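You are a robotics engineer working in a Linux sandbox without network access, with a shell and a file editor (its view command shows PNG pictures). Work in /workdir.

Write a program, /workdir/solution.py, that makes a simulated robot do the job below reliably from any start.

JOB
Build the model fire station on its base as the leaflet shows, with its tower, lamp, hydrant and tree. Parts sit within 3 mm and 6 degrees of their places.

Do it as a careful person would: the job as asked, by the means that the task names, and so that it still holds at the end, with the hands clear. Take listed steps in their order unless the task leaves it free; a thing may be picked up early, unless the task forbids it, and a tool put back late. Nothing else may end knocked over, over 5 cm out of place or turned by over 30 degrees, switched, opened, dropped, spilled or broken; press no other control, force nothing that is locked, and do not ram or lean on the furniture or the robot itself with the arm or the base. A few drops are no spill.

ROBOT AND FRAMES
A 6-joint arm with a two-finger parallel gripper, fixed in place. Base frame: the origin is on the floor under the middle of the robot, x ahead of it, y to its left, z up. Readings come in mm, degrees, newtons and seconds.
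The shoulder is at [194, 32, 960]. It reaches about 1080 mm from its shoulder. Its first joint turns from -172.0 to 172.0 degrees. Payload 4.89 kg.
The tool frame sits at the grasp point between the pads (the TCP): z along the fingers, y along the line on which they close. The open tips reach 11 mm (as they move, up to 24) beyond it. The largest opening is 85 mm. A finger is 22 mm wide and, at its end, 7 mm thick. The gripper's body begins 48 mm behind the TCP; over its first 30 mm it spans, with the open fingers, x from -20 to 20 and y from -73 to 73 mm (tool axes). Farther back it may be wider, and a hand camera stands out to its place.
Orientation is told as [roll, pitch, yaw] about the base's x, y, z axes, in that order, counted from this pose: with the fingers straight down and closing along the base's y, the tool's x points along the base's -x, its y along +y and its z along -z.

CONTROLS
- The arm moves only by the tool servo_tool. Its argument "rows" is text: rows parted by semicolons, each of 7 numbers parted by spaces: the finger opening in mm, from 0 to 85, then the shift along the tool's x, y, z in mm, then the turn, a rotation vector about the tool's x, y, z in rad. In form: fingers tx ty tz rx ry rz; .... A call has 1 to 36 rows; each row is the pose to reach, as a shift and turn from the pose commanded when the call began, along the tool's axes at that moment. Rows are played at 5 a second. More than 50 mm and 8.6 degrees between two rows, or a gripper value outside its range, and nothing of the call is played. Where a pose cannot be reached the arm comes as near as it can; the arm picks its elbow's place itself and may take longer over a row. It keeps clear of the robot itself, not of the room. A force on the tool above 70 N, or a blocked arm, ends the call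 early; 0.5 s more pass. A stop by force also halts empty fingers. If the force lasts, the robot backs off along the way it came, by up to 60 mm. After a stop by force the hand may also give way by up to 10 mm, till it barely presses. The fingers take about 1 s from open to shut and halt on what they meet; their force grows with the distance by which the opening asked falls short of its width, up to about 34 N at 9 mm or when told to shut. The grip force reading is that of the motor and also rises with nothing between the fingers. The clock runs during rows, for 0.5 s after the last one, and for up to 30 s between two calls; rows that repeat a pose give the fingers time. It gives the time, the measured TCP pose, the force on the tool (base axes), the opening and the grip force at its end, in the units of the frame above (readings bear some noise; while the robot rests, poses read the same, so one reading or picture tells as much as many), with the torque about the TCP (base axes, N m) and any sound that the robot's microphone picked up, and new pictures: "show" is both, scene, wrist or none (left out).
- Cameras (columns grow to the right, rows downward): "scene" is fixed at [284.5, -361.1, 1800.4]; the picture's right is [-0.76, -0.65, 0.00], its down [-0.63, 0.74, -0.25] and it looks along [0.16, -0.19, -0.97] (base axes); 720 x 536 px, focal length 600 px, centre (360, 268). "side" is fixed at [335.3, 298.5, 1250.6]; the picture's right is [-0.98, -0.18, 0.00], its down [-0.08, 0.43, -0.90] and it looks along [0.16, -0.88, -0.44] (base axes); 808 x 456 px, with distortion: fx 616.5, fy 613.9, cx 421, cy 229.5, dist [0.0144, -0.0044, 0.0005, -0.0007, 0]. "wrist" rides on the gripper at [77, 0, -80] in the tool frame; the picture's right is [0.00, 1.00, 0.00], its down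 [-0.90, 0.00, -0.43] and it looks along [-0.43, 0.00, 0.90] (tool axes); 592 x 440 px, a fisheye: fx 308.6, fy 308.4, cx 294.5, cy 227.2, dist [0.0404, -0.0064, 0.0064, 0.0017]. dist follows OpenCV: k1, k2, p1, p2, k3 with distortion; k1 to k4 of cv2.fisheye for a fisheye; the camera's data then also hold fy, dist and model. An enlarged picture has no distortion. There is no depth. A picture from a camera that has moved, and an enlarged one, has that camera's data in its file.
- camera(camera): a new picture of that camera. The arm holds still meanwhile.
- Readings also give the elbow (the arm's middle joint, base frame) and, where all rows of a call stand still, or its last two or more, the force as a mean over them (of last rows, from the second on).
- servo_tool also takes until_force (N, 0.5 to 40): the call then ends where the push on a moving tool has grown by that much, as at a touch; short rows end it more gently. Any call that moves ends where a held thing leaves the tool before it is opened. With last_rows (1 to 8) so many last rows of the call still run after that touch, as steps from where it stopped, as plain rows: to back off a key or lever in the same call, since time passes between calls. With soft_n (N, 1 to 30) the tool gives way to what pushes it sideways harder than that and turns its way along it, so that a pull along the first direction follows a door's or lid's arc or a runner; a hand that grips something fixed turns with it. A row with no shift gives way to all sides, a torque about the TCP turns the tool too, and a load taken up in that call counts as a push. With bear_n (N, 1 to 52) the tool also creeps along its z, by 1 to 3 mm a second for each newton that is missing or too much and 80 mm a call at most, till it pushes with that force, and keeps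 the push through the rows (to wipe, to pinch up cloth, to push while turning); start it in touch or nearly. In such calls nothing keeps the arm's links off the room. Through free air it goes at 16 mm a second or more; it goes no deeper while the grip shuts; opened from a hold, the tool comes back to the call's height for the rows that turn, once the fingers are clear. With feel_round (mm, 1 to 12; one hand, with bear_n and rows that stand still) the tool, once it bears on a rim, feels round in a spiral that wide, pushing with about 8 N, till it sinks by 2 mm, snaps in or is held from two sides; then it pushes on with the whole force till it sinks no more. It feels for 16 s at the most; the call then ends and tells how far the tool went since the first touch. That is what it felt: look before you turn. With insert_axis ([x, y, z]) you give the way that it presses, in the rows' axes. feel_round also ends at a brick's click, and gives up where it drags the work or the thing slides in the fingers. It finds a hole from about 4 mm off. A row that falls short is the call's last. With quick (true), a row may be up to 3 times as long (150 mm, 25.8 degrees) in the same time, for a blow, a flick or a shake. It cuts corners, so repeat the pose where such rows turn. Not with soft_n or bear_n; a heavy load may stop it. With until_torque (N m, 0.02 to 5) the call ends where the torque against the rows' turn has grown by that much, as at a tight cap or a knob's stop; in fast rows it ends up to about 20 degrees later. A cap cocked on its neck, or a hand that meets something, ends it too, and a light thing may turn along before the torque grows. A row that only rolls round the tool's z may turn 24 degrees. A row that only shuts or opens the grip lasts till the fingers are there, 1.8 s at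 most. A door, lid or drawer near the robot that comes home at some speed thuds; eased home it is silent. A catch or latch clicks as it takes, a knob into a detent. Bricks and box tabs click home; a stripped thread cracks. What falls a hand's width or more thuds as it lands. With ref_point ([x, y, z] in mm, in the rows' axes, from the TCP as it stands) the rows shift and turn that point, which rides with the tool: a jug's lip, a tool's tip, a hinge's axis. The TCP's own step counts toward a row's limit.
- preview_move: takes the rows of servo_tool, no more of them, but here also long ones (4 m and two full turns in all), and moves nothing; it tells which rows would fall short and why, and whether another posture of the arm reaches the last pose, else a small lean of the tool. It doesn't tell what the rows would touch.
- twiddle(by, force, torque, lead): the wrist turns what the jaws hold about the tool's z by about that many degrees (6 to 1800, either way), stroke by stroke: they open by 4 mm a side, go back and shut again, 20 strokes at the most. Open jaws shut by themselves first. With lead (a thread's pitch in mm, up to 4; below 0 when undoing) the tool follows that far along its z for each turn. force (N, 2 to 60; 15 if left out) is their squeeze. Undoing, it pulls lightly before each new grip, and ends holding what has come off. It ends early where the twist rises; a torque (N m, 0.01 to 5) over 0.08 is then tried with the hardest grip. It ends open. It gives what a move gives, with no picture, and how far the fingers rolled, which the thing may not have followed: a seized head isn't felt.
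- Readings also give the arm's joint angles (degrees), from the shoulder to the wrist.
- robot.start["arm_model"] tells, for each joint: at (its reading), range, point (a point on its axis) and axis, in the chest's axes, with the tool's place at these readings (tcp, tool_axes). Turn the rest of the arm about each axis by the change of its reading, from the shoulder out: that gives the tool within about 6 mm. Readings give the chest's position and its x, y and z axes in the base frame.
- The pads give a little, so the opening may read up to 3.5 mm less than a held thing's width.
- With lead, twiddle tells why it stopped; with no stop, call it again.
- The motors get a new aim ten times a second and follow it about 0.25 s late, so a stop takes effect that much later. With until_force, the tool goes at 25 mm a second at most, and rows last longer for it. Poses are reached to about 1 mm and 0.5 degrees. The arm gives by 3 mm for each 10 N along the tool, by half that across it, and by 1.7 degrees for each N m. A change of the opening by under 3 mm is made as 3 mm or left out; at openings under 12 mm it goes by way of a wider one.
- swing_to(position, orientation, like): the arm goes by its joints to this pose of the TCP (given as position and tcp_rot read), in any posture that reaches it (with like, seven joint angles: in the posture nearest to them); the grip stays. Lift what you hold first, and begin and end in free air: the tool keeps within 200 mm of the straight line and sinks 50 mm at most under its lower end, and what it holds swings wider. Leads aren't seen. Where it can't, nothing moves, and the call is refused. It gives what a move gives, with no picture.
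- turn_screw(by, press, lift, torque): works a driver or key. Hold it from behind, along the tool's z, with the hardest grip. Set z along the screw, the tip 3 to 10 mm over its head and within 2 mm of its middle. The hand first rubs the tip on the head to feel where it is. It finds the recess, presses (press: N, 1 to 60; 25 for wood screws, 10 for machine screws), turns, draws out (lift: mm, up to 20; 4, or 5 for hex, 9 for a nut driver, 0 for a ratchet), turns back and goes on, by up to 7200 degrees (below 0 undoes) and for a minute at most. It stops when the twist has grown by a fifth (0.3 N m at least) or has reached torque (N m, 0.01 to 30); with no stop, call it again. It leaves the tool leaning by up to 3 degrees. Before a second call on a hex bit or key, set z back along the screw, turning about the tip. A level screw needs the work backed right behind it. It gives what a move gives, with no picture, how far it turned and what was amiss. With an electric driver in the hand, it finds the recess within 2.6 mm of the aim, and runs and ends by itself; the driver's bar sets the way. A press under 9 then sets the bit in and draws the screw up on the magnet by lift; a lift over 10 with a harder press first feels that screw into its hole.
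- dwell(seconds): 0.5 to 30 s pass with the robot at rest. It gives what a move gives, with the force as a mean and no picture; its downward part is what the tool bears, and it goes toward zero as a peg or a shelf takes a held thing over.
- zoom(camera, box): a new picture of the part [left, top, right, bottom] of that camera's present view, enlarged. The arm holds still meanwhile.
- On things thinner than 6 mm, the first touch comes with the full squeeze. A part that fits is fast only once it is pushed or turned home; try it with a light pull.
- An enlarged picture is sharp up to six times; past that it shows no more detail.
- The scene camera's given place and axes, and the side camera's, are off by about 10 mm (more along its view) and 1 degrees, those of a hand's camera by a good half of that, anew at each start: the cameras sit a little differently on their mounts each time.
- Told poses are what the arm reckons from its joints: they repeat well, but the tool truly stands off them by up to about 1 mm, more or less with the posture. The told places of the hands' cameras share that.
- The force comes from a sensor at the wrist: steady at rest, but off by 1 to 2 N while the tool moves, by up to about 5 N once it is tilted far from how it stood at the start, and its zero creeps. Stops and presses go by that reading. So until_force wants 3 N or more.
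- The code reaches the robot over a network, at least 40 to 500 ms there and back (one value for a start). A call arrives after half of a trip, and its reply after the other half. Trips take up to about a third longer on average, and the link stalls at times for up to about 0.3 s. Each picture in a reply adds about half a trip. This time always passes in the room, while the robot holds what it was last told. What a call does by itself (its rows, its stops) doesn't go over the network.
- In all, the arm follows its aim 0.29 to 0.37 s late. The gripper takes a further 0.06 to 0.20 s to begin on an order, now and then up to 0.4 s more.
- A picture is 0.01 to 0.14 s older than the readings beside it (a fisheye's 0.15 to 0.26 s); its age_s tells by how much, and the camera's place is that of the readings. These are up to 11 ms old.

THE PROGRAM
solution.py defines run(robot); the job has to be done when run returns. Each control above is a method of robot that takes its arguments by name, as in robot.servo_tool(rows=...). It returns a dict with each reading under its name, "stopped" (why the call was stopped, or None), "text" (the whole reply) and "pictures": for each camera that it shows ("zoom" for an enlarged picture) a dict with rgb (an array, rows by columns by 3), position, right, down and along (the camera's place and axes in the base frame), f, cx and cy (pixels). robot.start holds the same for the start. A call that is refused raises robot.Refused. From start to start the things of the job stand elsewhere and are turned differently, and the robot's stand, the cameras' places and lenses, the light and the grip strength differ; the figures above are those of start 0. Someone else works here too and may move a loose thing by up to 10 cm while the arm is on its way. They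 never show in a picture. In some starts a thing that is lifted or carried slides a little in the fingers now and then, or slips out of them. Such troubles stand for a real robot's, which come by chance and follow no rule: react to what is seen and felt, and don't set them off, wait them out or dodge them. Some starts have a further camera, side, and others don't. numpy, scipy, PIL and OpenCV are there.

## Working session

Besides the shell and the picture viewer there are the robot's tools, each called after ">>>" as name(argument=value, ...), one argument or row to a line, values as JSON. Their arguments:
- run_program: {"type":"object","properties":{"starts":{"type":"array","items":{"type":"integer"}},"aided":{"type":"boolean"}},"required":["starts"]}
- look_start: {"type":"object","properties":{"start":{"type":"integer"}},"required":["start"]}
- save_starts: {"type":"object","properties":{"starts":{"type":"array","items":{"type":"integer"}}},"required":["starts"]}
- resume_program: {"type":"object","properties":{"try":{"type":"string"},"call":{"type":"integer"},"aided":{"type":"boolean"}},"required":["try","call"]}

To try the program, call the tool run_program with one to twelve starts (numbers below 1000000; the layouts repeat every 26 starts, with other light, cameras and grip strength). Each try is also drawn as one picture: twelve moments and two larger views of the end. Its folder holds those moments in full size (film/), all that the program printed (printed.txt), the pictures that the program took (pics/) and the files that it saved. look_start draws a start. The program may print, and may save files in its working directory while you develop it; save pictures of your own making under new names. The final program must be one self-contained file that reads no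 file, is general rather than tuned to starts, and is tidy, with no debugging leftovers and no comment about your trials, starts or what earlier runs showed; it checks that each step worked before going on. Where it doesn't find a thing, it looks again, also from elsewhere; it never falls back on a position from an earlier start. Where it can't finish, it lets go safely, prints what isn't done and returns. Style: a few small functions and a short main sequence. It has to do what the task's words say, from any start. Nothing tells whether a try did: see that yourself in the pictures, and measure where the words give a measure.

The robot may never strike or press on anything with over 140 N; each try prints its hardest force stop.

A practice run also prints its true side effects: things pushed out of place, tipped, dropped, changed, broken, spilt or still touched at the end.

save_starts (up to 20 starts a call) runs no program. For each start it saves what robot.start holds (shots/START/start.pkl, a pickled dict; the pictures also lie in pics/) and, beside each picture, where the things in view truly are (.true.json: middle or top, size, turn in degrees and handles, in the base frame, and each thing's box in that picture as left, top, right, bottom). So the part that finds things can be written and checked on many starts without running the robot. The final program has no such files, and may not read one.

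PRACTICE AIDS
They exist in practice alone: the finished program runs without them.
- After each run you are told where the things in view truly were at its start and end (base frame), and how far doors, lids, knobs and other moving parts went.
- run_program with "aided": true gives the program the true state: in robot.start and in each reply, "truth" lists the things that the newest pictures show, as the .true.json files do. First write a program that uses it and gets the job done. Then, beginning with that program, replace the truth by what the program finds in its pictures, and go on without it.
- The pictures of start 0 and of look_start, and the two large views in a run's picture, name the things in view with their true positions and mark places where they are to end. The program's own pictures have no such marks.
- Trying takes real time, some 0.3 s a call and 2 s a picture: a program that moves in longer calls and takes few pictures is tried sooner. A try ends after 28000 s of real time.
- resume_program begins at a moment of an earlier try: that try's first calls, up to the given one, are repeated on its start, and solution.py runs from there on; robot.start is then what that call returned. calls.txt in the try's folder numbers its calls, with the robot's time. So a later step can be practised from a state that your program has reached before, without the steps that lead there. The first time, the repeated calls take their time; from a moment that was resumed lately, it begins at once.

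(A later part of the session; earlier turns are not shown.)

```bash
cd /workdir && cat src/a_geom.py src/b_kit.py src/c_arm.py
```

```text
"""Builds the model fire station: each part is found by fitting its shape to pictures,
picked, measured again in the fingers, lined up over its place and eased home."""
import copy
import functools
import itertools
import operator

import cv2
import numpy as np
from scipy.spatial import ConvexHull, cKDTree
from scipy.spatial.transform import Rotation


class Trouble(Exception):
    """A step did not work out."""


# ---------------------------------------------------------------- poses (4 x 4, mm, degrees)

def pose(xyz=(0, 0, 0), roll=0, pitch=0, yaw=0):
    T = np.eye(4)
    T[:3, :3] = Rotation.from_euler("xyz", [roll, pitch, yaw], degrees=True).as_matrix()
    T[:3, 3] = xyz
    return T


def twist(x):
    """The pose for a shift and a rotation vector."""
    T = np.eye(4)
    T[:3, :3], T[:3, 3] = cv2.Rodrigues(np.array(x[3:6], float))[0], x[:3]
    return T


def untwist(T):
    return np.r_[T[:3, 3], Rotation.from_matrix(T[:3, :3]).as_rotvec()]


def apply(T, points):
    return np.asarray(points) @ T[:3, :3].T + T[:3, 3]


def moved(T, shift):
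    T = T.copy()
    T[:3, 3] += shift
    return T


def unit(v):
    return v / (np.linalg.norm(v, axis=-1, keepdims=True) + 1e-12)


def wrap(angle, period=360):
    return (angle + period / 2) % period - period / 2


def heading(T):
    return np.degrees(np.arctan2(T[1, 0], T[0, 0]))


def lean(T):
    return np.degrees(np.arccos(np.clip(T[2, 2], -1, 1)))


inv, norm, first = np.linalg.inv, np.linalg.norm, operator.itemgetter(0)
UP = np.array([0., 0., 1.])
RANDOM = np.random.default_rng(0)


# ---------------------------------------------------------------- shapes

def block(colour, size, heights, at=(0, 0), taper=1):
    """A box (or a tapering one) as a list of one convex solid."""
    return [(colour, np.array([[at[0] + i * k * size[0] / 2, at[1] + j * k * size[1] / 2, z]
                               for z, k in zip(heights, (1, taper)) for i in (-1, 1) for j in (-1, 1)]))]


def turned(colour, *profiles, at=(0, 0)):
    """One convex solid of revolution for each profile (radius, height, radius, height, ...)."""
    angles = np.arange(20) * np.pi / 10
    return [(colour, np.array([[at[0] + r * np.cos(a), at[1] + r * np.sin(a), z]
                               for r, z in np.reshape(profile, (-1, 2)) for a in angles]))
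            for profile in profiles]


class Shape:
    """A union of convex solids, with points along its edges and over its skin."""

    def __init__(self, solids, spacing=1.5, per_edge=1):
        hulls = [ConvexHull(corners) for _, corners in solids]
        planes = [np.unique(h.equations.round(6), axis=0) for h in hulls]
        self.solids, self.planes = solids, np.vstack(planes)
        self.starts = np.cumsum([0] + [len(p) for p in planes[:-1]])
        self.owner = np.repeat(np.arange(len(hulls)), [len(p) for p in planes])
        self.colours = np.array([colour for colour, _ in solids])
        self.corners = np.vstack([corners for _, corners in solids])
        self.low, self.high = self.corners.min(0), self.corners.max(0)
        self.middle = (self.low + self.high) / 2
        self.radius = norm(self.corners - self.middle, axis=1).max()
        self.edges = np.stack([row for h in hulls for row in self.edge_points(h, spacing, per_edge)], axis=1)
        skins = [self.skin_points(h, 2 * spacing) for h in hulls]
        skin, colours = np.vstack(skins), np.repeat(self.colours, [len(s) for s in skins])
        outside = self.distance(skin[:, :3] + .05 * skin[:, 3:]) > 0
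        self.skin, self.normals, self.skin_colours = skin[outside, :3], skin[outside, 3:], colours[outside]
        self.colour = max(set(colours) - {"dull"}, key=list(self.skin_colours).count, default="dull")

    @staticmethod
    def edge_points(hull, spacing, least):
        """Rows of (point, direction, normal of one face, normal of the other)."""
        normals = hull.equations[:, :3]
        for face, side in np.argwhere(hull.neighbors > np.arange(len(normals))[:, None]):
            other = hull.neighbors[face, side]
            a, b = hull.points[np.delete(hull.simplices[face], side)]
            if normals[face] @ normals[other] < .9999 and norm(b - a) > .22:
                count = max(least, round(norm(b - a) / spacing))
                for k in range(count):
                    yield a + (b - a) * (k + .5) / count, unit(b - a), normals[face], normals[other]

    @staticmethod
    def skin_points(hull, spacing):
        """Rows of (point, normal), spread evenly over the faces."""
        a, b, c = hull.points[hull.simplices].transpose(1, 0, 2)
        area = np.cumsum(norm(np.cross(b - a, c - a), axis=1)) / 2 / spacing ** 2
        k = np.arange(area[-1])
        face, u, v = np.searchsorted(area, k), np.sqrt(k * .7549 % 1)[:, None], (k * .5698 % 1)[:, None]
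        return np.c_[a[face] * (1 - u) + u * (b[face] * v + c[face] * (1 - v)), hull.equations[face, :3]]

    def samples(self, count):
        """Some points of the skin, with their normals and colours."""
        some = np.random.default_rng(0).permutation(len(self.skin))[:count]
        return self.skin[some], self.normals[some], self.skin_colours[some]

    def distance(self, points):
        """About how far each point is from the shape; below 0 inside."""
        points = np.vstack([points.T, np.ones(len(points))])
        return np.min([(planes @ points).max(0) for planes in np.split(self.planes, self.starts[1:])], axis=0)

    def cast(self, eye, rays):
        """How far each ray from the eye runs before it meets the shape, and the plane it meets."""
        slope = rays @ self.planes[:, :3].T + 1e-12
        reach = -(self.planes[:, :3] @ eye + self.planes[:, 3]) / slope
        enter = np.maximum.reduceat(np.where(slope < 0, reach, 0), self.starts, axis=1)
        leave = np.minimum.reduceat(np.where(slope > 0, reach, 1e6), self.starts, axis=1)
        depth = np.where((0 < enter) & (enter < leave), enter, 1e6)
        met = (reach == depth.min(1)[:, None]) & (self.owner == depth.argmin(1)[:, None])
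        return depth.min(1), met.argmax(1)

    def outline(self, eye):
        """The edge points that show from the eye, their directions, and the colours left and right."""
        point, along, one, two = self.edges
        facing = [((eye - point) * n).sum(1) > 0 for n in (one, two)]
        keep = (facing[0] != facing[1]) | (facing[0] & ((one * two).sum(1) < .8))
        point, along = point[keep], along[keep]
        aside = .12 * unit(np.cross(point - eye, along))
        (d1, p1), (d2, p2) = (self.cast(eye, unit(point + s * aside - eye)) for s in (-1, 1))
        c1, c2 = (np.where(d < 1e5, self.colours[self.owner[p]], "") for d, p in ((d1, p1), (d2, p2)))
        differs = (c1 != c2) | (abs(d1 - d2) > 3) | ((self.planes[p1, :3] * self.planes[p2, :3]).sum(1) < .8)
        keep = differs & (abs(np.minimum(d1, d2) - norm(point - eye, axis=1)) < 2.5)
        keep &= ~np.isin(np.where(d1 < d2, c1, c2), ("dull", "table"))
        return point[keep], along[keep], *(np.where(c == "dull", "", c)[keep] for c in (c1, c2))


# ---------------------------------------------------------------- the kit

DECK, SEAT, POST = 19.4, 20, 84                        # the base's plate, where parts rest on it, the posts above it
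LEFT, RIGHT, FRONT, BACK = -105.1, 35.1, -15, 62.2   # lines of the posts on the base
TOWER, TREE, HYDRANT, LAMP = (92.05, 42), (96, -44), (44, -62), (-112, -60)   # the pegs
MIDDLE, BAYS = (LEFT + RIGHT) / 2, ((3 * LEFT + RIGHT) / 4, (LEFT + 3 * RIGHT) / 4)
BOARD, PLATE = (880, 340, 8), (256, 164)
ROUND = 15                                             # the period that stands for "any turn"
ON_END, ON_SIDE, UPSIDE_DOWN = pose(pitch=90), pose(roll=90), pose(roll=180)


class Thing:
    """period: the turn after which it looks the same. falls: how it can lie when it is not upright.
    It belongs at the pose seat on the thing on, and goes depth mm onto its peg or into its slots."""

    def __init__(self, name, shape, period=360, grips=(), falls=(), on=None, seat=None, depth=0, windows=None):
        self.name, self.shape, self.period, self.grips, self.rests = name, shape, period, grips, [pose(), *falls]
        self.turns = np.array([pose(yaw=yaw) for yaw in range(0, 360, period)])
        self.on, self.seat, self.depth, self.windows = on, seat, depth, windows
        self.pose, self.built, self.tries = None, on is None, 0

    def corners(self):
        return apply(self.pose, self.shape.corners)

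    def alike(self, poses):
        """The poses, and all others at which it looks the same."""
        return np.reshape([T @ self.turns for T in poses], (-1, 4, 4))

    def laid(self, rest, spot, yaw):
        """The pose at which it rests that way with its middle above the spot."""
        T = pose(yaw=yaw) @ rest @ pose(-self.shape.middle)
        return moved(T, spot - UP * apply(T, self.shape.corners)[:, 2].min())

    def levelled(self, T, floor):
        """The pose nearest T at which it stands or lies level on the floor."""
        rest = min(self.alike(self.rests), key=lambda R: round(lean(T @ inv(R))))
        middle = apply(T, self.shape.middle)
        return self.laid(rest, np.r_[middle[:2], floor(middle)], heading(T @ inv(rest)))


def grip(point, width, bite, **turn):
    """A way to hold a part: the pads close on the point, along y unless turned, their tips bite mm past it."""
    return pose(point, **turn), width, bite


def make_board():
    solids = block("dark", np.subtract(BOARD[:2], 3), (-.3, 0)) + block("dull", BOARD[:2], (-BOARD[2], -.3))
    return Thing("board", Shape(solids + block("table", np.add(BOARD[:2], 70), (-9, -BOARD[2])), 4), 180)


def make_leaflet():
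    """The room that the leaflet on its stand takes up behind the board, in the board's axes."""
    corners = [(x, y, z) for x in (-310, 310) for y, z in ((186, -8), (352, 262), (395, -8))]
    return Thing("leaflet", Shape([("printed", np.array(corners))], 6))


def make_holder(T):
    holder = Thing("holder", Shape(block("tan", (36, 6), (0, 11), (0, 6.5)) + block("tan", (36, 6), (0, 11), (0, -6.5))))
    holder.pose = T
    return holder


def post(x, y, height, slots):
    solids = block("cream", (13.1, 13.1), (DECK, DECK + height), (x, y))
    for (dx, dy), side in itertools.product(slots, (-5, 5)):
        solids += block("cream", (4.9, 3.1) if dx else (3.1, 4.9), (DECK, DECK + height),
                        (x + 9 * dx + side * dy, y + 9 * dy + side * dx))
    return solids


def make_base():
    solids = block("dull", PLATE, (0, DECK - .3)) + block("paving", (250.4, 158.4), (DECK - .3, DECK))
    solids += block("lawn", (56.1, 64.1), (DECK - .2, DECK + .1), (94.1, -44.1))
    for x in BAYS:
        solids += block("road", (52, 55.1), (DECK - .2, DECK + .1), (x, -50.5))
        solids += block("yellow", (1.9, 46.2), (DECK, DECK + .2), (x, -51))
    for (x, dx), (y, dy) in itertools.product(((LEFT, 1), (RIGHT, -1)), ((FRONT, 1), (BACK, -1))):
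        solids += post(x, y, POST, [(dx, 0), (0, dy)])
    solids += post(MIDDLE, FRONT, 52, [(1, 0), (-1, 0)]) + block("cream", (13.6, 13.6), (DECK, DECK + 9.1), TOWER)
    for at, z, radius, shank, tip, height in (
            ((LEFT, FRONT), DECK + POST, 2.8, 2.9, 1.3, 5.8), ((RIGHT, BACK), DECK + POST, 2.8, 2.9, 1.3, 5.8),
            (TREE, DECK, 4.05, 5.6, 2.5, 8), (HYDRANT, DECK, 2.1, 3.5, 1, 6), (LAMP, DECK, 3.1, 5, 1.5, 8.2)):
        solids += turned("cream", (radius, z, radius, z + shank, tip, z + height), at=at)
    return Thing("base", Shape(solids, 2))


def make_wall(base, name, at, yaw, colour, length, height, bite, window_columns, window_height):
    """Walls are held by their faces; the grips across their edges are for one that lies flat."""
    along = 0, length / 2 - 24, 24 - length / 2
    grips = [grip((x, 0, z), 6, bite) for z in (height - bite, bite) for x in along]
    grips += [grip((0, 3, k * height), length, 4.5, yaw=turn) for k in (.25, .5, .75) for turn in (90, -90) if length < 80]
    grips += [grip((x, 3, height / 2 - .15), height, 4.5, roll=turn) for x in along for turn in (90, -90)]
    windows = [block(colour, (7, .1), (window_height - 3, window_height + 3), at)[0]
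               for at in itertools.product(window_columns, (-3, 3))]
    return Thing(name, Shape(block(colour, (length, 5.9), (0, height - .3)), per_edge=16), 180, grips,
                 [ON_END, ON_SIDE, UPSIDE_DOWN], base, pose(at + SEAT * UP, yaw=yaw), POST - at[2], Shape(windows, .7))


def make_walls(base):
    side, short, door = (FRONT + BACK) / 2, ("brick", 63, 84, 16, (-4, 4), 33), ("red", 56, 52, 13, (-16, -5.5, 5.5, 16), 42)
    return [make_wall(base, "long wall", (MIDDLE, BACK, 0), 0, "brick", 126, 84, 16, (-38, 0, 38), 33),
            make_wall(base, "left wall", (LEFT, side, 0), 90, *short),
            make_wall(base, "right wall", (RIGHT, side, 0), 90, *short),
            make_wall(base, "left door", (BAYS[0], FRONT, 0), 0, *door),
            make_wall(base, "right door", (BAYS[1], FRONT, 0), 0, *door),
            make_wall(base, "name wall", (MIDDLE, FRONT, 52), 0, "brick", 126, 32, 9, (-28, 0, 28), 6)]


def make_roof(base):
    solids = block("slate", (162, 98.6), (0, 8.2)) + block("slate", (67, 25.5), (8.2, 23.5))
    solids += block("slate", (69.5, 27.3), (23.5, 25))
    for side in (-1, 1):
        solids += block("cream", (163.15, 3.45), (4.6, 8.3), (0, side * 48.3))
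        solids += block("cream", (3.45, 100.05), (4.6, 8.3), (side * 79.85, 0))
    return Thing("roof", Shape(solids, 2), 180, [grip((0, 0, 18), 28, 8), grip((0, 0, 18), 69.8, 8, yaw=90)],
                 [UPSIDE_DOWN], base, pose((MIDDLE, (FRONT + BACK) / 2, SEAT + POST)), 6)


def make_tower(base):
    solids = block("cream", (38, 38), (0, 7.6)) + block("brick", (38, 38), (7.6, 98.4))
    solids += block("cream", (38, 38), (98.4, 103.6)) + block("cream", (11.5, 11.5), (103.6, 110.2))
    tower = Thing("tower", Shape(solids), 90, [grip((0, 0, 85), 38, 13)], [ON_SIDE], base, pose((*TOWER, SEAT)), 9.2)
    solids = block("white", (34, 34), (0, 8.05)) + block("white", (34, 34), (25.5, 30.1))
    solids += block("cream", (11.4, 11.4), (30.1, 36.8))
    for at in itertools.product((-13.75, 13.75), repeat=2):
        solids += block("white", (5.4, 5.4), (8.05, 25.5), at)
    belfry = Thing("belfry", Shape(solids, 1), 90, [grip((0, 0, 17), 34, 14)], [ON_SIDE, UPSIDE_DOWN],
                   tower, pose((0, 0, 104.2)), 7)
    solids = block("teal", (39.9, 39.9), (0, 9)) + block("teal", (37.9, 37.9), (9, 34.9), taper=.04)
    solids += turned("dull", (.8, 34.9, 1.9, 36.3, .4, 40.4))
    spire = Thing("spire", Shape(solids, 1), 90, [grip((x, 0, 6), 40, 4.7) for x in (0, 9, -9)], [pose(roll=122)],
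                  belfry, pose((0, 0, 30.5)), 7)
    return [tower, belfry, spire]


def make_street(base):
    tree = turned("brown", (11.2, 0, 11.2, 2.5), (6.5, 2.5, 6.5, 11, 3.5, 16), (3.5, 16, 3.5, 24))
    tree += turned("green", (8, 23, 15, 28, 18.2, 38, 17, 50, 12.8, 60, 8.1, 66, 4.05, 69.5))
    hydrant = turned("yellow", (6.6, 0, 6.6, 1.3), (5.1, 1.3, 5.1, 10.7), (6.3, 10.7, 6.3, 11.8),
                     (4.6, 11.8, 3.1, 15.2), (1.15, 15.2, 1.15, 17))
    lamp = turned("blue", (8.6, 0, 8.6, 2.4), (5.65, 2.4, 5.65, 10.9, 2.3, 14.1), (2.3, 14.1, 1.8, 49.9),
                  (7.05, 63, 7.05, 63.8, .5, 68.8)) + turned("cream", (2.3, 49.9, 6.05, 52.4, 6.05, 63))
    return [Thing(name, shape, ROUND, [hold], [pose(roll=roll)], base, pose((*peg, SEAT)), depth)
            for name, shape, hold, roll, peg, depth in (
                ("tree", Shape(tree, 1), grip((0, 0, 40), 34.3, 18), 79, TREE, 8),
                ("hydrant", Shape(hydrant, .7), grip((0, 0, 10), 12, 8), 91, HYDRANT, 6),
                ("lamp", Shape(lamp, .8), grip((0, 0, 58), 13, 16), 91, LAMP, 8.2))]


# ---------------------------------------------------------------- the arm

DOWN = pose(pitch=180)   # the tool with its fingers straight down
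OPEN, STRETCH = 85, 808  # the widest opening; the most that is asked of the arm from shoulder to wrist


def tips(opening):
    """How far the finger tips reach past the tool's point."""
    return np.sqrt(57.15 ** 2 - (opening / 2 - 5.5) ** 2) - 33.15


@functools.lru_cache(None)
def hand(opening):
    """The gripper and its camera, in the tool's axes."""
    tip, span = tips(opening), 130 + opening / 4
    solids = block("dull", (40, span), (-95, -54)) + block("dull", (80, 80), (-150, -68))
    solids += block("dull", (25, 40), (-110, -60), (-47.5, 0)) + block("dull", (65, 32), (-115, -68), (72.5, 0))
    for side, (wide, thick, gap, heights) in itertools.product((-1, 1), (
            (22, 7.5, opening, (tip - 8, tip)), (22, 14, opening, (tip - 38, tip - 8)),
            (39, 36, opening, (tip - 55, tip - 36)), (40, span / 2 - 4, 8, (-55, tip - 52)))):
        solids += block("dull", (wide, thick), heights, (0, side * (gap + thick) / 2))
    return Shape(solids, 20, 9)


def camera_pose(picture):
    T = pose(picture["position"])
    T[:3, :3] = Rotation.from_matrix(np.c_[picture["right"], picture["down"], picture["along"]]).as_matrix()
    return T


class Arm:
    """Keeps the pose last asked for (aim) and the pose last read (tool)."""

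    def __init__(self, robot):
        self.robot, self.lens, self.mounts = robot, robot.start["pictures"]["wrist"], []
        self.shoulder = np.add(robot.start["chest position"], robot.start["arm_model"]["point"][0])
        self.read(robot.start)
        self.aim, self.opening = self.tool, OPEN

    def read(self, reply):
        """The camera's place is told more finely than the tool's, so it is preferred."""
        self.tool, self.width = pose(reply["position"], *reply["tcp_rot"]) @ DOWN, reply["grip_width"]
        self.squeeze = reply["grasp_force"]
        self.holding = self.squeeze > 6 and self.width > 2
        self.force = np.array(reply["ft_force"])  # DEV
        if "wrist" in reply.get("pictures", {}):
            camera = camera_pose(reply["pictures"]["wrist"])
            self.mounts.append(untwist(inv(self.tool) @ camera))
            self.mount = twist(np.median(self.mounts[:12], axis=0))
            self.tool = camera @ inv(self.mount)

    def joints(self, T):
        """Swing, how far out and up the wrist is from the shoulder, and the wrist's three angles."""
        x, y, _ = apply(T, (0, 0, -242)) - self.shoulder
        swing = np.degrees(np.arctan2(y, x) - np.arcsin(min(1, 134 / np.hypot(x, y))))
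        local = inv(pose(self.shoulder, yaw=swing)) @ T @ DOWN
        pitch, roll, spin = Rotation.from_matrix(local[:3, :3]).as_euler("YXZ")
        out, _, up = apply(local, (0, 0, 242))
        return np.r_[swing, out - 100 * np.cos(pitch), up + 100 * np.sin(pitch), np.degrees([pitch, roll, spin])]

    def frames(self, q):
        """The two wrist frames and the tool for such joints."""
        inner = pose(self.shoulder, yaw=q[0]) @ pose((q[1], 134, q[2]), pitch=q[3])
        outer = inner @ pose((100, 0, 0), roll=q[4])
        return inner, outer, outer @ pose((0, 0, -242), yaw=q[5]) @ DOWN

    def reaches(self, T):
        swing, out, up, pitch, roll, spin = self.joints(T)
        return (-100 < swing < 60 and out > 130 and 190 < np.hypot(out, up) < STRETCH
                and -70 < pitch < 48 and abs(roll) < 55 and abs(spin) < 170)

    def links(self, T):
        """Middles of balls, 60 mm in radius, that cover the wrist and the end of the forearm."""
        inner, outer, _ = self.frames(self.joints(T))
        return np.vstack([apply(inner, [(-20, 0, 0), (40, 0, 0), (0, -60, 0), (0, -110, 0), (0, -150, 0)]),
                          apply(outer, [(0, 0, 20), (0, 0, -40), (0, 0, -90)])])

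    def raised(self, q, need):
        """The joints that lift the tool by need(tool), drawn in where the arm is too short for that."""
        up = q[2] + max(0, need(self.frames(q)[2]))
        return np.r_[q[0], min(q[1], np.sqrt((STRETCH + 3) ** 2 - up ** 2)), up, q[3:]]

    def above(self, T, need):
        return self.frames(self.raised(self.joints(T), need))[2]

    def play(self, poses, **options):
        """Runs through the poses. False if the arm was stopped or fell short."""
        for k in range(0, len(poses), 36):
            batch = poses[k:k + 36]
            rows = [" ".join(f"{v:.5f}" for v in (self.opening, *untwist(inv(self.aim) @ T))) for T in batch]
            reply = self.robot.servo_tool(rows=";".join(rows), **options)
            self.read(reply)
            if reply["stopped"] or "out of reach" in reply["text"] or norm((self.tool - batch[-1])[:3, 3]) > 8:
                self.aim = self.tool
                return False
            drift = untwist(inv(batch[-1]) @ self.tool) * ("until_force" not in options)
            self.aim = batch[-1] @ twist(drift / 4)
        return True

    def grip(self, opening, **options):
        self.opening = min(opening, OPEN)
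        self.play([self.aim] * 3, **options)

    def clasp(self, width):
        """Closes on a part of that width. Some are brittle, so all but the walls get the lightest firm grip."""
        self.grip(width + 4)
        for opening in [width - 2.4, width - 5.5, width - 8.6] if width > 9 else [0]:
            self.grip(opening, show="wrist")
            if self.squeeze > 9:
                break
        return self.holding and abs(self.width - width) < 3.5

    def slide(self, goal, step=20, **options):
        """A straight move, step mm a row."""
        way = untwist(inv(self.aim) @ goal)
        count = int(max(norm(way[:3]) / step, norm(way[3:]) / .1)) + 1
        return self.play([self.aim @ twist(way * min(1, k / count)) for k in range(1, count + 2)], **options)

    def travel(self, goal, need, step):
        """Up as far as needed, across and down to the goal, step mm a row."""
        start, end, rows = self.joints(self.aim), self.joints(goal), [self.aim]
        way = np.array([start, *(self.raised(q, need) for q in np.linspace(start, end, 60)), end])
        way[:, 2] = np.minimum(np.maximum.accumulate(way[:, 2]), np.maximum.accumulate(way[::-1, 2])[::-1])
        for k, (a, b) in enumerate(zip(way, way[1:])):
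            for _, _, T in map(self.frames, np.linspace(a, b, 2 + int(abs(b - a) @ (5, .3, .3, 2, 2, 1)))):
                change = untwist(inv(rows[-1]) @ T)
                if norm(change[:3]) > step or norm(change[3:]) > .04 + step / 500:
                    rows.append(T)
            if k in (0, len(way) - 3):
                rows += [T, T]
        if not self.play(rows[1:] + [goal] * 2, show="wrist"):
            raise Trouble("the arm was stopped on its way, or lost what it held")

    def settle(self, goal, error, tries=10):
        """The arm lands a little off each time; lands anew until error(tool) is below 1."""
        self.slide(goal, show="wrist")
        for attempt in range(tries):
            if error(self.tool) < 1 + attempt / tries:
                return
            away = apply(pose(yaw=self.joints(goal)[0]), (1, 1, 1))
            aside = moved(goal, 3 * away) @ twist(np.r_[0, 0, 0, .02 * away @ goal[:3, :3]])
            self.play([aside, aside, goal, goal], show="wrist")
```

```bash
cd /workdir && cat src/g_work.py src/y_main.py
```

```text
# ---------------------------------------------------------------- choosing a grasp

TILTS = [quarter + angle for quarter in (0, 90, 180, 270) for angle in (0, 12, 22, 30, 38, 45, 52, 60, 68, 78)]
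PAD_SPOTS = (0, 4), (5, 5.5), (-5, 5.5), (7.5, 3.5), (-7.5, 3.5)   # off a pad's middle line, and back from its tip


class Grasp:
    """hold is the tool's pose in the part's axes, loose the opening at which the part is let go."""

    def __init__(self, frame, width, tilt, aside, past, cost):
        self.hold = frame @ pose(pitch=tilt) @ DOWN @ pose((aside, 0, past - tips(width)))
        self.width, self.loose, self.cost = width, min(width + 10, OPEN), cost
        self.openings = sorted({min(width + extra, OPEN) for extra in (24, 13, 8)}, reverse=True)


@functools.lru_cache(None)
def grasps(part):
    """All grasps at which the hand is clear of the part itself; those with the pads' ends or corners cost more."""
    every = [Grasp(frame, width, tilt, aside, past, min(rank, 1) + (past != bite) + abs(aside) / 4 + 2 * (width > 80))
             for rank, (frame, width, bite) in enumerate(part.grips)
             for tilt in TILTS for aside, past in ((0, bite), *PAD_SPOTS)]
    points = np.vstack([part.shape.samples(300)[0], part.shape.corners])
    return [g for g in every if hand(g.width + 10).distance(apply(inv(g.hold), points)).min() > 1.2]


def backed(T, rise):
    """The tool's pose that much higher, along a way that keeps the gap between the fingers in its plane."""
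    way = UP - T[2, 1] * T[:3, 1]
    return moved(T, rise * way / way[2])


def slant(tools):
    """The cost of the tool's lean at each of these poses."""
    angle = np.degrees(np.arccos(np.clip(-tools[:, 2, 2], -1, 1)))
    return np.where(angle < 70, angle / 20 + (angle / 50) ** 4 + 4 * abs(tools[:, 2, 1]), np.inf)


def tightness(bench, cloud, T, opening, width):
    """How tight it is for the hand to come down to T with that opening, to close to that width, and to see it."""
    for shape in hand(opening), hand(width):
        points = apply(T, np.vstack([shape.corners, shape.edges[0]]))
        if (points[:, 2] - bench.ground(points, 3)).min() < .7:
            return np.inf
    least, sight = 5, np.linspace(bench.arm.mount[:3, 3], (0, 0, 15), 30)[:-4]
    for rise in (0, 20, 45, 75):
        least = min(least, bench.gap(backed(T, rise), opening, cloud)) if bench.arm.reaches(backed(T, rise / 2)) else 0
        if least < 1.2:
            return np.inf
    blind = any(cloud.query(apply(backed(T, rise), sight), distance_upper_bound=5)[0].min() < 5 for rise in (20, 35))
    return 5 - least + 3 * blind + abs(bench.arm.joints(T)[5]) / 400


def easiest(bench, cloud, poses, grasp, openings, limit):
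    """Of the part's poses, the one that suits the grasp best: its cost, the pose and the opening to come down with."""
    best = np.inf, None, None
    for cost, T in sorted(zip(slant(poses @ grasp.hold), poses), key=first):
        for rank, opening in enumerate(openings):
            if cost + 1.5 * rank < min(limit, best[0] - .25):
                total = cost + 1.5 * rank + tightness(bench, cloud, T @ grasp.hold, opening, grasp.width)
                best = min(best, (total, T, opening), key=first)
    return best


def plan(bench, part, goals):
    """The best grasp that suits the part both where it is and at one of the goals, these two poses as turned to suit
    it, and the opening to come down with; or None. The more tries a part has had, the more the choice varies."""
    cloud, best = bench.cloud(bench.things(part)), (np.inf, None)
    starts, goals = part.alike([part.pose]), part.alike(goals)
    choices = [(grasp.cost + RANDOM.uniform(0, part.tries), slant(starts @ grasp.hold).min(),
                slant(goals @ grasp.hold).min(initial=np.inf), grasp) for grasp in grasps(part)]
    for cost, here, there, grasp in sorted(choices, key=lambda choice: sum(choice[:3])):
        if cost + here + there < best[0] - .25:
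            here, start, opening = easiest(bench, cloud, starts, grasp, grasp.openings, best[0] - cost - there)
            if cost + here + there < best[0]:
                there, goal, _ = easiest(bench, cloud, goals, grasp, [grasp.loose], best[0] - cost - here)
                best = min(best, (cost + here + there, (copy.copy(grasp), start, goal, opening)), key=first)
    log("plan", part.name, "cost %.1f" % best[0], best[1] and (fmt(best[1][0].hold), best[1][3], fmt(best[1][2])))  # DEV
    return best[1]


def free_places(bench, part, rest):
    """Poses at which the part rests that way on the board, with room round it, nearby and in easy reach."""
    cloud, spots = bench.cloud(bench.things(part)), []
    points = apply(bench.board.pose, list(itertools.product(range(-380, 381, 20), range(-110, 111, 20), [0])))
    merit = (cloud.query(points + 30 * UP)[0].clip(0, 100) - norm(points - part.pose[:3, 3], axis=1) / 20
             - (abs(norm((points - bench.arm.shoulder)[:, :2], axis=1) - 580) - 100).clip(0) / 4)
    for point in points[np.argsort(-merit)]:
        if len(spots) < 6 and all(norm(point - spot) > 75 for spot in spots):
            spots.append(point)
    places = [part.laid(rest, spot, yaw) for spot in spots for yaw in range(0, 360 if lean(rest) else part.period, 45)]
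    return [T for T in places if cloud.query(apply(T, part.shape.samples(400)[0]))[0].min() > 12]


def plan_stop(bench, part):
    """A plan to set the part down where other grasps take it on to its place, directly or by further stops."""
    def suits(grasp, poses):
        return easiest(bench, cloud, part.alike(poses), grasp, [grasp.loose], 8)[0] < 8

    cloud, goals, onward = bench.cloud(bench.things(part)), [part.on.pose @ part.seat], []
    for rest in part.rests:
        onward += [grasp for grasp in grasps(part) if grasp not in onward and suits(grasp, goals)]
        goals = [T for T in free_places(bench, part, rest) if any(suits(grasp, [T]) for grasp in onward)]
        for rise in (0, 6) if part.shape.radius < 15 else (0,):   # the finger tips may reach below a tiny part
            chosen = plan(bench, part, [moved(T, rise * UP) for T in goals])
            if chosen:
                return chosen


def plan_clearing(bench, part):
    """A loose neighbour that keeps the hand from the part, and a plan to set it aside; or None."""
    cloud = bench.cloud([part])
    loose = [(cloud.query(other.corners())[0].min(), other) for other in bench.things(part) if not other.built]
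    for distance, other in sorted(loose, key=first)[:3]:
        T, other.pose = other.pose, None
        helps = distance < 100 and (plan(bench, part, [part.on.pose @ part.seat]) or plan_stop(bench, part))
        other.pose = T
        for rest in other.rests if helps else ():
            chosen = plan(bench, other, [T for T in free_places(bench, other, rest) if cloud.query(T[:3, 3])[0] > 120])
            if chosen:
                return other, chosen


def ways_out(bench, part, cloud):
    """Level shifts of the part, first those that meet nothing and end with much room on the board."""
    skin, middle, choices = apply(part.pose, part.shape.samples(400)[0]), apply(part.pose, part.shape.middle), []
    near = cloud.data[cloud.query_ball_point(middle, part.shape.radius + 120)]
    for yaw, length in itertools.product(heading(part.pose) + np.arange(0, 360, 15), (50, 85, 120)):
        shift = apply(pose(yaw=yaw), (length, 0, 0))
        met = sum(np.sum(part.shape.distance(apply(inv(part.pose), near - k * shift / 12)) < -1) for k in range(1, 13))
        room = min(45, cloud.query(skin + shift)[0].min()) - 200 * ~over(bench.board, BOARD, middle + shift, -30)
        choices.append((met - room + length / 8 + RANDOM.uniform(0, 3 * part.tries), shift))
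    return [shift for cost, shift in sorted(choices, key=first) if cost < 120][:25]


def plan_push(bench, part):
    """Where the shut fingers come down beside the part, and the shift that pushes it free; or None."""
    cloud, skin = bench.cloud(bench.things(part)), apply(part.pose, part.shape.samples(600)[0])
    for shift, freedom in itertools.product(ways_out(bench, part, cloud), np.linspace(0, 1, 100) ** 2):
        spot = skin.mean(0) + freedom * (RANDOM.choice(skin) - skin.mean(0))
        T = pose(spot, *freedom * RANDOM.uniform(-40, 40, 2), RANDOM.uniform(0, 360)) @ DOWN @ pose((0, 0, -tips(0)))
        T = moved(T, (skin[:, 2].min() + 2 + freedom * RANDOM.uniform(0, 25) - apply(T, hand(0).corners)[:, 2].min()) * UP)
        back = next(k for k in itertools.count(0, 4) if hand(0).distance(apply(inv(T), skin + k * unit(shift))).min() > 4)
        T = moved(T, -back * unit(shift))
        if back and all(tightness(bench, cloud, moved(T, k * shift / 8), 0, 0) < np.inf for k in range(9)):
            return T, shift


# ---------------------------------------------------------------- picking and placing

def measure(bench, thing, doubt):
    """Corrects a thing's pose by one more picture, from where the hand is."""
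    view = bench.look(thing.corners())
    T, quality = fit(thing.shape, thing.pose, [view], bench.things(thing), doubt, 3)
    log("measure", thing.name, fmt(inv(thing.pose) @ T), "%.2f" % quality, off(thing))  # DEV
    shot(view, [thing], bench)  # DEV
    if 0 < quality < .4:   # at 0 it is hidden, and stays as it was known
        raise Trouble(f"the {thing.name} is not where it was")
    bench.put(thing, T)


def measure_hold(bench, part, grasp):
    """Looks at the part in the fingers: it sits as it did, or it has slid, or it has swung between the pads too."""
    arm = bench.arm
    if not arm.holding:
        raise Trouble(f"the {part.name} slipped out of the fingers")
    part.pose, pads = arm.tool @ inv(grasp.hold), arm.tool @ pose((0, 0, tips(grasp.width) - 8))
    views, others, fits = [bench.look(part.corners(), 20)], bench.things(part), []
    for rank, (shift, swing, reach) in enumerate(((.2, .2, 1), (7, .3, 16), (7, 6, 16))):
        T, quality = fit(part.shape, part.pose, views, others, spread(shift, .3, shift, .3, swing, .3), reach, pads)
        fits.append((max(quality, .45) - .04 * rank, T))
    log("hold", arm.width, *("%s %.2f" % (fmt(inv(pads) @ T @ inv(part.pose) @ pads), q) for q, T in fits), off(part))  # DEV
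    part.pose = max(fits, key=first)[1]
    shot(views[0], [part], bench)  # DEV
    grasp.hold = inv(part.pose) @ arm.tool


def pick(bench, part, grasp, opening):
    arm, T = bench.arm, part.pose @ grasp.hold
    arm.opening, rise = opening, part.corners()[:, 2].max() + 12 - apply(T, hand(opening).corners)[:, 2].min()
    bench.approach(backed(T, rise))
    measure(bench, part, spread(1, 1, .1, .1, .1, .3))
    T = part.pose @ grasp.hold
    arm.settle(backed(T, rise), lambda tool: 8 * abs((inv(T) @ tool)[1, 3]) / (opening - grasp.width))
    if not arm.slide(moved(arm.aim, (T - backed(T, rise))[:3, 3]), 3, until_force=6):
        raise Trouble(f"the fingers met something on the way down to the {part.name}")
    if not arm.clasp(grasp.width):
        arm.grip(opening)
        raise Trouble(f"the fingers did not close on the {part.name}")
    log("gripped", arm.width, arm.force, arm.squeeze)  # DEV
    measure(bench, part, spread(1, 1, .3, .5, .5, 1))
    grasp.hold = inv(part.pose) @ arm.tool
    arm.slide(moved(arm.aim, 20 * UP), 5)


def place(bench, part, grasp, support, seat, depth, low=False):
    """Lines the held part up over its seat on the support, eases it down that deep and lets go."""
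    arm, heights = bench.arm, apply(seat, part.shape.corners)[:, 2]
    foot = part.shape.corners[heights < heights.min() + .5]

    def error(tool):
        return norm((apply(tool @ inv(grasp.hold), foot) - apply(support.pose @ seat, foot))[:, :2], axis=1).max() / .35

    def height():
        return (arm.tool @ inv(grasp.hold) - support.pose @ seat)[2, 3]

    def above(by):
        return moved(support.pose @ seat @ grasp.hold, by * UP)

    def lower(to, step, force):
        arm.slide(moved(arm.aim, (to - height()) * UP), step, until_force=force, show="wrist")
        log("  lower", to, fmt(inv(support.pose @ seat) @ arm.tool @ inv(grasp.hold)), arm.force, arm.width, last())  # DEV
        return height()

    part.pose = None
    bench.approach(above(depth + 24), [apply(inv(grasp.hold), part.shape.skin)], low)
    for _ in range(3):
        measure_hold(bench, part, grasp)
        if support is not bench.board:
            measure(bench, support, spread(1, 1, .1, .02, .02, .3))
        arm.settle(above(depth + 4), error)
        log("  settled", fmt(inv(support.pose @ seat) @ arm.tool @ inv(grasp.hold)), arm.force)  # DEV
        if depth > 12 and lower(depth - 3.5, 1, 3.5) < depth - 2:
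            lower(4, 2.6, 8)
        if height() < 20 and lower(-6, .9, 5) < (20 if depth > 12 else 2.5) and arm.holding:   # slots guide it home
            bench.robot.dwell(seconds=1.5)   # the arm comes to rest
            arm.grip(grasp.loose)
            part.pose = support.pose @ seat
            arm.slide(moved(arm.aim, 45 * UP), 8, show="wrist")
            return
        arm.slide(moved(arm.aim, (depth + 16 - height()) * UP), 6, show="wrist")
    raise Trouble(f"the {part.name} does not go down onto its place")


def carry(bench, part, chosen, support, depth):
    """Does what was planned; where the part cannot be placed, it is put back."""
    grasp, part.pose, goal, opening = chosen
    home, part.tries = inv(bench.board.pose) @ part.pose, part.tries + 1
    low = bench.as_known((part.pose + goal)[:3, 3] / 2)
    pick(bench, part, grasp, opening)
    try:
        place(bench, part, grasp, support, inv(support.pose) @ goal, depth, low)
    except Trouble:
        part.pose = None
        if bench.arm.holding:
            place(bench, part, grasp, bench.board, home, 11)
        raise


def push(bench, part):
    chosen, part.tries = plan_push(bench, part), part.tries + 1
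    log("push", part.name, chosen and (fmt(chosen[0]), chosen[1].round()))  # DEV
    if not chosen:
        raise Trouble(f"there is no way to get at the {part.name}")
    (start, shift), bench.arm.opening = chosen, 0
    bench.approach(backed(start, 75))
    if bench.arm.slide(start, 3, until_force=6):
        bench.arm.slide(moved(start, shift), 4, until_force=6)
        part.pose = moved(part.pose, .9 * (bench.arm.tool - start)[:3, 3])
        bench.arm.slide(moved(bench.arm.aim, -5 * unit(shift)), 3)


def advance(bench, part):
    """Takes a part to its place, or else a step nearer to that: to a stop, rid of a neighbour, or pushed free."""
    if chosen := plan(bench, part, [part.on.pose @ part.seat]):
        carry(bench, part, chosen, part.on, part.depth)
    elif chosen := plan_stop(bench, part):
        carry(bench, part, chosen, bench.board, 4)
    elif clearing := plan_clearing(bench, part):
        carry(bench, *clearing, bench.board, 4)
    else:
        push(bench, part)


def in_place(part):
    """Whether a part sits well within the tolerances of its place."""
    offset = inv(part.on.pose @ part.seat) @ part.pose
    return (norm(apply(offset, part.shape.middle) - part.shape.middle) < 2.2 and lean(offset) < 4
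            and (part.period == ROUND or abs(wrap(heading(offset), part.period)) < 4))


def put_in(bench, part):
    """Works on a part until a picture shows it in its place."""
    for _ in range(5):
        bench.locate(part)
        if not in_place(part):
            advance(bench, part)
        if in_place(part):
            measure(bench, part, spread(1, 1, .5, .5, .5, 2))
            part.built = in_place(part)
        bench.withdraw()
        if part.built:
            return
    raise Trouble(f"the {part.name} does not stay in its place")


# ---------------------------------------------------------------- the job

def build(bench):
    """Works through the leaflet. After any trouble, and at the end, the whole board is looked over."""
    for turn in range(30):
        if give_up(bench, turn): break  # DEV
        try:
            if turn:
                views = bench.overview(5 if turn % 2 else 25)
                bench.find(bench.base, views)
                bench.locate(bench.base)
                bench.take_stock(views)
            missing = [part for part in bench.parts if not part.built]
            if not missing:
                return
            for part in missing:
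                put_in(bench, part)
        except Trouble as trouble:
            print("Looking again:", trouble)
            log("TROUBLE", trouble, last())  # DEV
            bench.withdraw()


def run(robot):
    robot = Spy(robot)  # DEV
    bench = Bench(robot)
    STATE["bench"] = bench  # DEV
    try:
        if not resumed(bench):  # DEV
         survey(bench)
        build(bench)
    except (Trouble, robot.Refused) as trouble:
        print("Stopped:", trouble)
        if bench.arm.holding:
            bench.withdraw()
    print("Not done:", ", ".join(part.name for part in bench.parts if not part.built) or "nothing")
```

```bash
cd /workdir && cat src/d_vision.py
```

```text
# ---------------------------------------------------------------- pictures

PALETTE = {   # log(red / green), log(blue / green) and log(brightness) with the board as grey, and their spreads
    "dark": (0, 0, 3.8, .04, .05, .4), "road": (.02, -.01, 4.46, .03, .04, .2),
    "slate": (-.07, .06, 4.5, .025, .035, .3), "paving": (.03, -.08, 4.9, .02, .03, .25),
    "white": (.01, -.05, 5.05, .02, .03, .45), "table": (.04, -.115, 5.15, .03, .04, .25),
    "cream": (.05, -.16, 4.9, .03, .06, .45), "tan": (.2, -.35, 4.6, .06, .1, .4),
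    "brown": (.23, -.25, 3.8, .05, .08, .3), "brick": (.44, -.22, 4.35, .16, .09, .4),
    "red": (1.05, -.17, 4.5, .25, .18, .5), "yellow": (.19, -1.1, 4.9, .07, .4, .45),
    "green": (-.4, -.63, 4.3, .08, .12, .35), "lawn": (-.23, -.55, 4.6, .06, .1, .25),
    "teal": (-.58, -.14, 4.55, .12, .06, .35), "blue": (-.35, .33, 4.4, .14, .1, .4)}


def likeness(rgb):
    """For each colour of the palette, from 0 to 1, how well it explains the pixels beside the one that does best."""
    red, green, blue = np.moveaxis(np.log(rgb + 4), -1, 0)
    features = red - green, blue - green, np.maximum(np.maximum(red, green), blue)
    misfit = np.array([4 + sum(((f - c[k]) / c[k + 3]) ** 2 for k, f in enumerate(features))
                       for c in PALETTE.values()])
    return dict(zip(PALETTE, (misfit.min(0) / misfit) ** 2))


def suits(colours, likenesses):
    """The likeness of each row of pixels to the colour named for that row."""
    result = np.zeros_like(likenesses["dark"])
    for colour in set(colours) & set(PALETTE):
        result[colours == colour] = likenesses[colour][colours == colour]
    return result


def akin(own, colour):
    """Whether a solid of its own colour may pass for that colour."""
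    if own not in PALETTE:
        return own == "printed"
    one, two = np.array([PALETTE[own], PALETTE[colour]])
    return all(abs(one - two)[:3] < 1.6 * (one + two)[3:])


def in_sight(eye, points, screens):
    """Which points are not behind one of the screens (shape, pose)."""
    rays, depth = unit(points - eye), norm(points - eye, axis=1)
    seen = np.ones(len(points), bool)
    for shape, T in screens:
        near = seen & (norm(np.cross(apply(T, shape.middle) - eye, rays), axis=1) < shape.radius)
        if near.any():
            seen[near] = shape.cast(apply(inv(T), eye), rays[near] @ T[:3, :3])[0] > depth[near] - 1.5
    return seen


class View:
    """An undistorted picture, the camera's pose, and where the hand was."""

    def __init__(self, picture, arm, gain, correction=np.eye(4), scale=1):
        self.pose = camera_pose(picture) @ correction
        self.f, self.centre = picture["f"] * scale, np.array([picture["cx"], picture["cy"]]) - .5
        self.image = cv2.GaussianBlur(np.float32(picture["rgb"] * gain), (0, 0), .9)
        self.hand = hand(round(arm.width)), arm.tool

    @property
    def eye(self):
        return self.pose[:3, 3]

    def likenesses(self):
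        return likeness(self.image)

    def pixels(self, points):
        local = (points - self.eye) @ self.pose[:3, :3]
        return np.float32(local[..., :2] / np.maximum(local[..., 2:], 1) * self.f + self.centre)

    def sample(self, points):
        return cv2.remap(self.image, self.pixels(points), None, cv2.INTER_LINEAR, borderMode=cv2.BORDER_REPLICATE)

    def shows(self, points, things):
        """Which points are in the picture and not behind the hand or one of the things."""
        pixels = self.pixels(points)
        seen = ((pixels > 3) & (pixels < np.subtract(self.image.shape[1::-1], 4))).all(1)
        seen[seen] = in_sight(self.eye, points[seen], [self.hand] + [(t.shape, t.pose) for t in things])
        return seen

    def skin(self, shape, T, others):
        """What the picture holds where the shape should show, the colours due there, and the share not hidden."""
        points, normals, colours = shape.samples(400)
        points = apply(T, points)
        front = (normals @ T[:3, :3].T * unit(self.eye - points)).sum(1) * (colours != "dull") > .15
        front[front] = in_sight(self.eye, points[front], [(shape, T)])
        seen = front & self.shows(points, others)
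        return self.sample(points[None])[0, seen], colours[seen], seen.sum() / max(1, front.sum())

    def evidence(self, colour, others, discount):
        """A map that is above 0 where the colour shows, else below; less so where known things explain or hide it."""
        hidden, explained = np.zeros((2, *self.image.shape[:2]), np.uint8)
        for shape, T in [self.hand] + [(t.shape, t.pose) for t in others]:
            for own, corners in shape.solids:
                (length, _, height), corners = np.ptp(corners, axis=0), apply(T, corners)
                backdrop = length > 200 or height < 1
                if ((corners - self.eye) @ self.pose[:3, 2]).min() > 1:
                    outline = cv2.convexHull(np.int32(self.pixels(corners)))
                    for mask in itertools.compress((hidden, explained), (not backdrop, akin(own, colour))):
                        cv2.polylines(cv2.fillConvexPoly(mask, outline, 1), [outline], True, 1, 4)
        found = self.likenesses[colour] - .45
        return np.float32(found * np.where(found > 0, 1 - discount * explained, 1 - .6 * hidden))


# ---------------------------------------------------------------- finding shapes in pictures

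def anneal(merit, tries, steps, keep):
    """Breeds ever closer variants of the best tries; gives the best of all."""
    for scale in (1, .7, .45, .25, .12, .06):
        best = tries[np.argsort(-merit(tries))[:keep]]
        tries = np.vstack([best, RANDOM.choice(best, 500) + RANDOM.normal(size=(500, len(steps))) * steps * scale])
    return tries[np.argmax(merit(tries))]


def search(shape, views, others, floor, allowed, rest=np.eye(4), tilt=0, discount=1):
    """By colours alone, the rough pose of a shape that rests that way on the floor; or None.
    It may lean by up to tilt degrees, and be propped up by as many millimetres."""
    def unpack(tries):
        """A try is x, y, the rise above the floor and three angles."""
        return (tries[..., :3] + UP * (floor(tries[..., :3]) + height)[..., None],
                Rotation.from_euler("XYZ", tries[..., 3:], degrees=True).as_matrix())

    def merit(tries):
        (middles, turns), total = unpack(tries), np.zeros(len(tries))
        at, facing = points @ turns.transpose(0, 2, 1) + middles[:, None], normals @ turns.transpose(0, 2, 1)
        for view, evidence in zip(views, maps):
            sight = view.eye - middles
            pixels, area = view.pixels(at), (facing @ sight[..., None])[..., 0].clip(0)
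            for name in names:
                found = cv2.remap(evidence[name], np.ascontiguousarray(pixels[:, colours == name]), None, 0)
                total += (found * area[:, colours == name]).sum(1) / norm(sight, axis=1) ** 3 / found.shape[1] ** .5
        return total - (~allowed(middles) | (abs(tries[:, 2]) > tilt))

    points, normals, colours = shape.samples(160)
    rest = rest @ pose(-shape.middle)
    points, normals, height = apply(rest, points), normals @ rest[:3, :3].T, -apply(rest, shape.corners)[:, 2].min()
    names = sorted(sorted(set(colours) & set(PALETTE)), key=lambda name: -np.sum(colours == name))
    maps, seeds = [{name: view.evidence(name, others, discount) for name in names} for view in views], []
    for view, evidence in zip(views, maps):
        pixels = (np.argwhere(cv2.blur(evidence[names[0]], (3, 3)) > .35)[:, ::-1] - view.centre) / view.f
        rays, rise = np.c_[pixels, np.ones(len(pixels))] @ view.pose[:3, :3].T, RANDOM.uniform(0, tilt, (len(pixels), 1))
        seeds.append(np.c_[(view.eye + rays * (floor(view.eye) + height + rise - view.eye[2]) / rays[:, 2:])[:, :2], rise])
    seeds, count = np.vstack(seeds)[allowed(np.vstack(seeds))], 2500 + 50 * tilt
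    if len(seeds):
        tries = np.c_[RANDOM.choice(seeds, count), RANDOM.uniform(-1, 1, (count, 3)) * (tilt, tilt, 180)]
        T, steps = np.eye(4), [shape.radius / 5] * 2 + [min(tilt, 15)] * 3 + [12]
        T[:3, 3], T[:3, :3] = unpack(anneal(merit, tries, steps, 25))
        return T @ rest


def slopes(frame, points, across):
    """How far each point goes across its edge for a shift and a turn in the frame."""
    return np.c_[across @ frame[:3, :3], np.cross(points - frame[:3, 3], across) @ frame[:3, :3]]


class Edges:
    """For each point of a shape's outline, how much a line across it looks like that edge, step by step."""
    STEPS = np.arange(-14, 15)

    def __init__(self, shape, T, views, others, reach):
        rows = [self.scan(shape, T, view, others, reach) for view in views]
        self.points, self.across, self.step, self.by_camera, g, suited = map(np.concatenate, zip(*rows))
        peaks = (g >= np.roll(g, 1, 1)) & (g > np.roll(g, -1, 1)) & (g > 2) & (abs(self.STEPS) < 13)
        self.contrast, self.strength = g, peaks * g / (g + 6) * (.15 + .85 * suited)

    def scan(self, shape, T, view, others, reach):
        points, along, left, right = shape.outline(apply(inv(T), view.eye))
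        seen = view.shows(apply(T, points), others)
        points, along, left, right = apply(T, points[seen]), along[seen] @ T[:3, :3].T, left[seen], right[seen]
        across, pixel = unit(np.cross(points - view.eye, along)), norm(points - view.eye, axis=1) / view.f
        step = np.maximum(reach / 12, pixel / 2)
        lines = points[:, None] + (step[:, None] * self.STEPS)[..., None] * across[:, None]
        contrast = suited = np.ones(lines.shape[:2])
        if seen.any():
            rgb = sum(view.sample(lines + (k * pixel[:, None] * along)[:, None]) for k in (-1.5, 0, 1.5)) / 3
            contrast, likenesses = 2 * norm(np.gradient(rgb, axis=1), axis=2), likeness(rgb)
            for own, other, anchor in ((left, right, 4), (right, left, 0)):
                side = np.where((own == "")[:, None], 1 - .7 * suits(other, likenesses), suits(own, likenesses))
                suited = suited * cv2.filter2D(side, -1, (np.arange(5) != anchor)[None] / 4, anchor=(anchor, 0))
        by_lens = -((points - view.eye) @ view.pose[:3, 2]) * (across @ view.pose[:3, 2])
        return points, across, step, np.c_[-slopes(view.pose, points, across), by_lens], contrast, suited

    def nearest(self, expected):
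        """The offset of the edge that best suits each expected one, and its weight."""
        reach = np.maximum(.8, 3 * self.step)
        near = np.exp(-((self.step[:, None] * self.STEPS - expected[:, None]) / reach[:, None]) ** 2)
        rows, best = np.arange(len(near)), (self.strength * near).argmax(1)
        a, b, c = (self.contrast[rows, best + k] for k in (-1, 0, 1))
        offset = (self.STEPS[best] + np.clip((a - c) / (a - 2 * b + c - 1e-6), -1, 1) / 2) * self.step
        return offset, self.strength[rows, best] / (1 + (2 * (offset - expected) / reach) ** 2) ** 2

    def best_change(self, slope, doubt):
        """The change of pose, within about the doubt, that lays most of the outline on edges."""
        strength = cv2.GaussianBlur(self.strength, (7, 1), 1)
        rows = RANDOM.permutation(len(strength))[:600]

        def merit(tries):
            bins = np.clip(np.rint(tries @ slope[rows].T / self.step[rows]).astype(int) + 14, 0, 28)
            return strength[rows, bins].sum(1) * np.exp(-((tries / doubt) ** 2).sum(1) / 100)

        steps = np.minimum(doubt, 4 * np.median(self.step) / np.sqrt((slope ** 2).mean(0) + 1e-9))
        return anneal(merit, np.zeros((1, len(doubt))), steps, 8)


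def spread(x, y, z, roll, pitch, yaw):
    return np.r_[x, y, z, np.radians([roll, pitch, yaw])] + 1e-6


def fit(shape, T, views, others, doubt, reach, pivot=None, camera_doubt=(1e-7,) * 7):
    """The pose near T at which the shape's outline lies on the pictures' edges, and how well it does (0 to 1).
    doubt tells how far T may be off about the pivot, or else about its middle.
    With camera_doubt (mount and lens), the views are corrected too."""
    frame = pose(apply(T, shape.middle)) if pivot is None else pivot
    doubt, total, quality = np.r_[doubt, camera_doubt], np.zeros(13), 0
    for reach in [reach / 2.2 ** k for k in range(5) if reach / 2.2 ** k > 1.5] + [1, 1]:
        edges = Edges(shape, T, views, others, reach)
        if len(edges.points) < 8:
            return T, 0
        slope = np.c_[slopes(frame, edges.points, edges.across), edges.by_camera]
        x = edges.best_change(slope, doubt) if reach > 1 else np.zeros(13)
        for _ in range(6):
            offset, weight = edges.nearest(slope @ x)
            weighted = slope.T * weight / (.4 ** 2 + (2 * edges.step) ** 2)
            x = np.linalg.solve(weighted @ slope + np.diag(doubt ** -2), weighted @ offset - total / doubt ** 2)
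        T, total, quality = frame @ twist(x[:6]) @ inv(frame) @ T, total + x, np.minimum(5 * weight, 1).mean()
        for view in views:
            view.pose, view.f = view.pose @ twist(x[6:12]), view.f * (1 + x[12])
    return T, quality


def colour_match(shape, T, views, others):
    """How well the shape's colours show at this pose (0 to 1), and how much of it is in the best of the views."""
    rgb, colours, shown = zip(*(view.skin(shape, T, others) for view in views))
    match = suits(np.concatenate(colours), likeness(np.concatenate(rgb)))
    return match.sum() / max(1, len(match)), max(shown)
```

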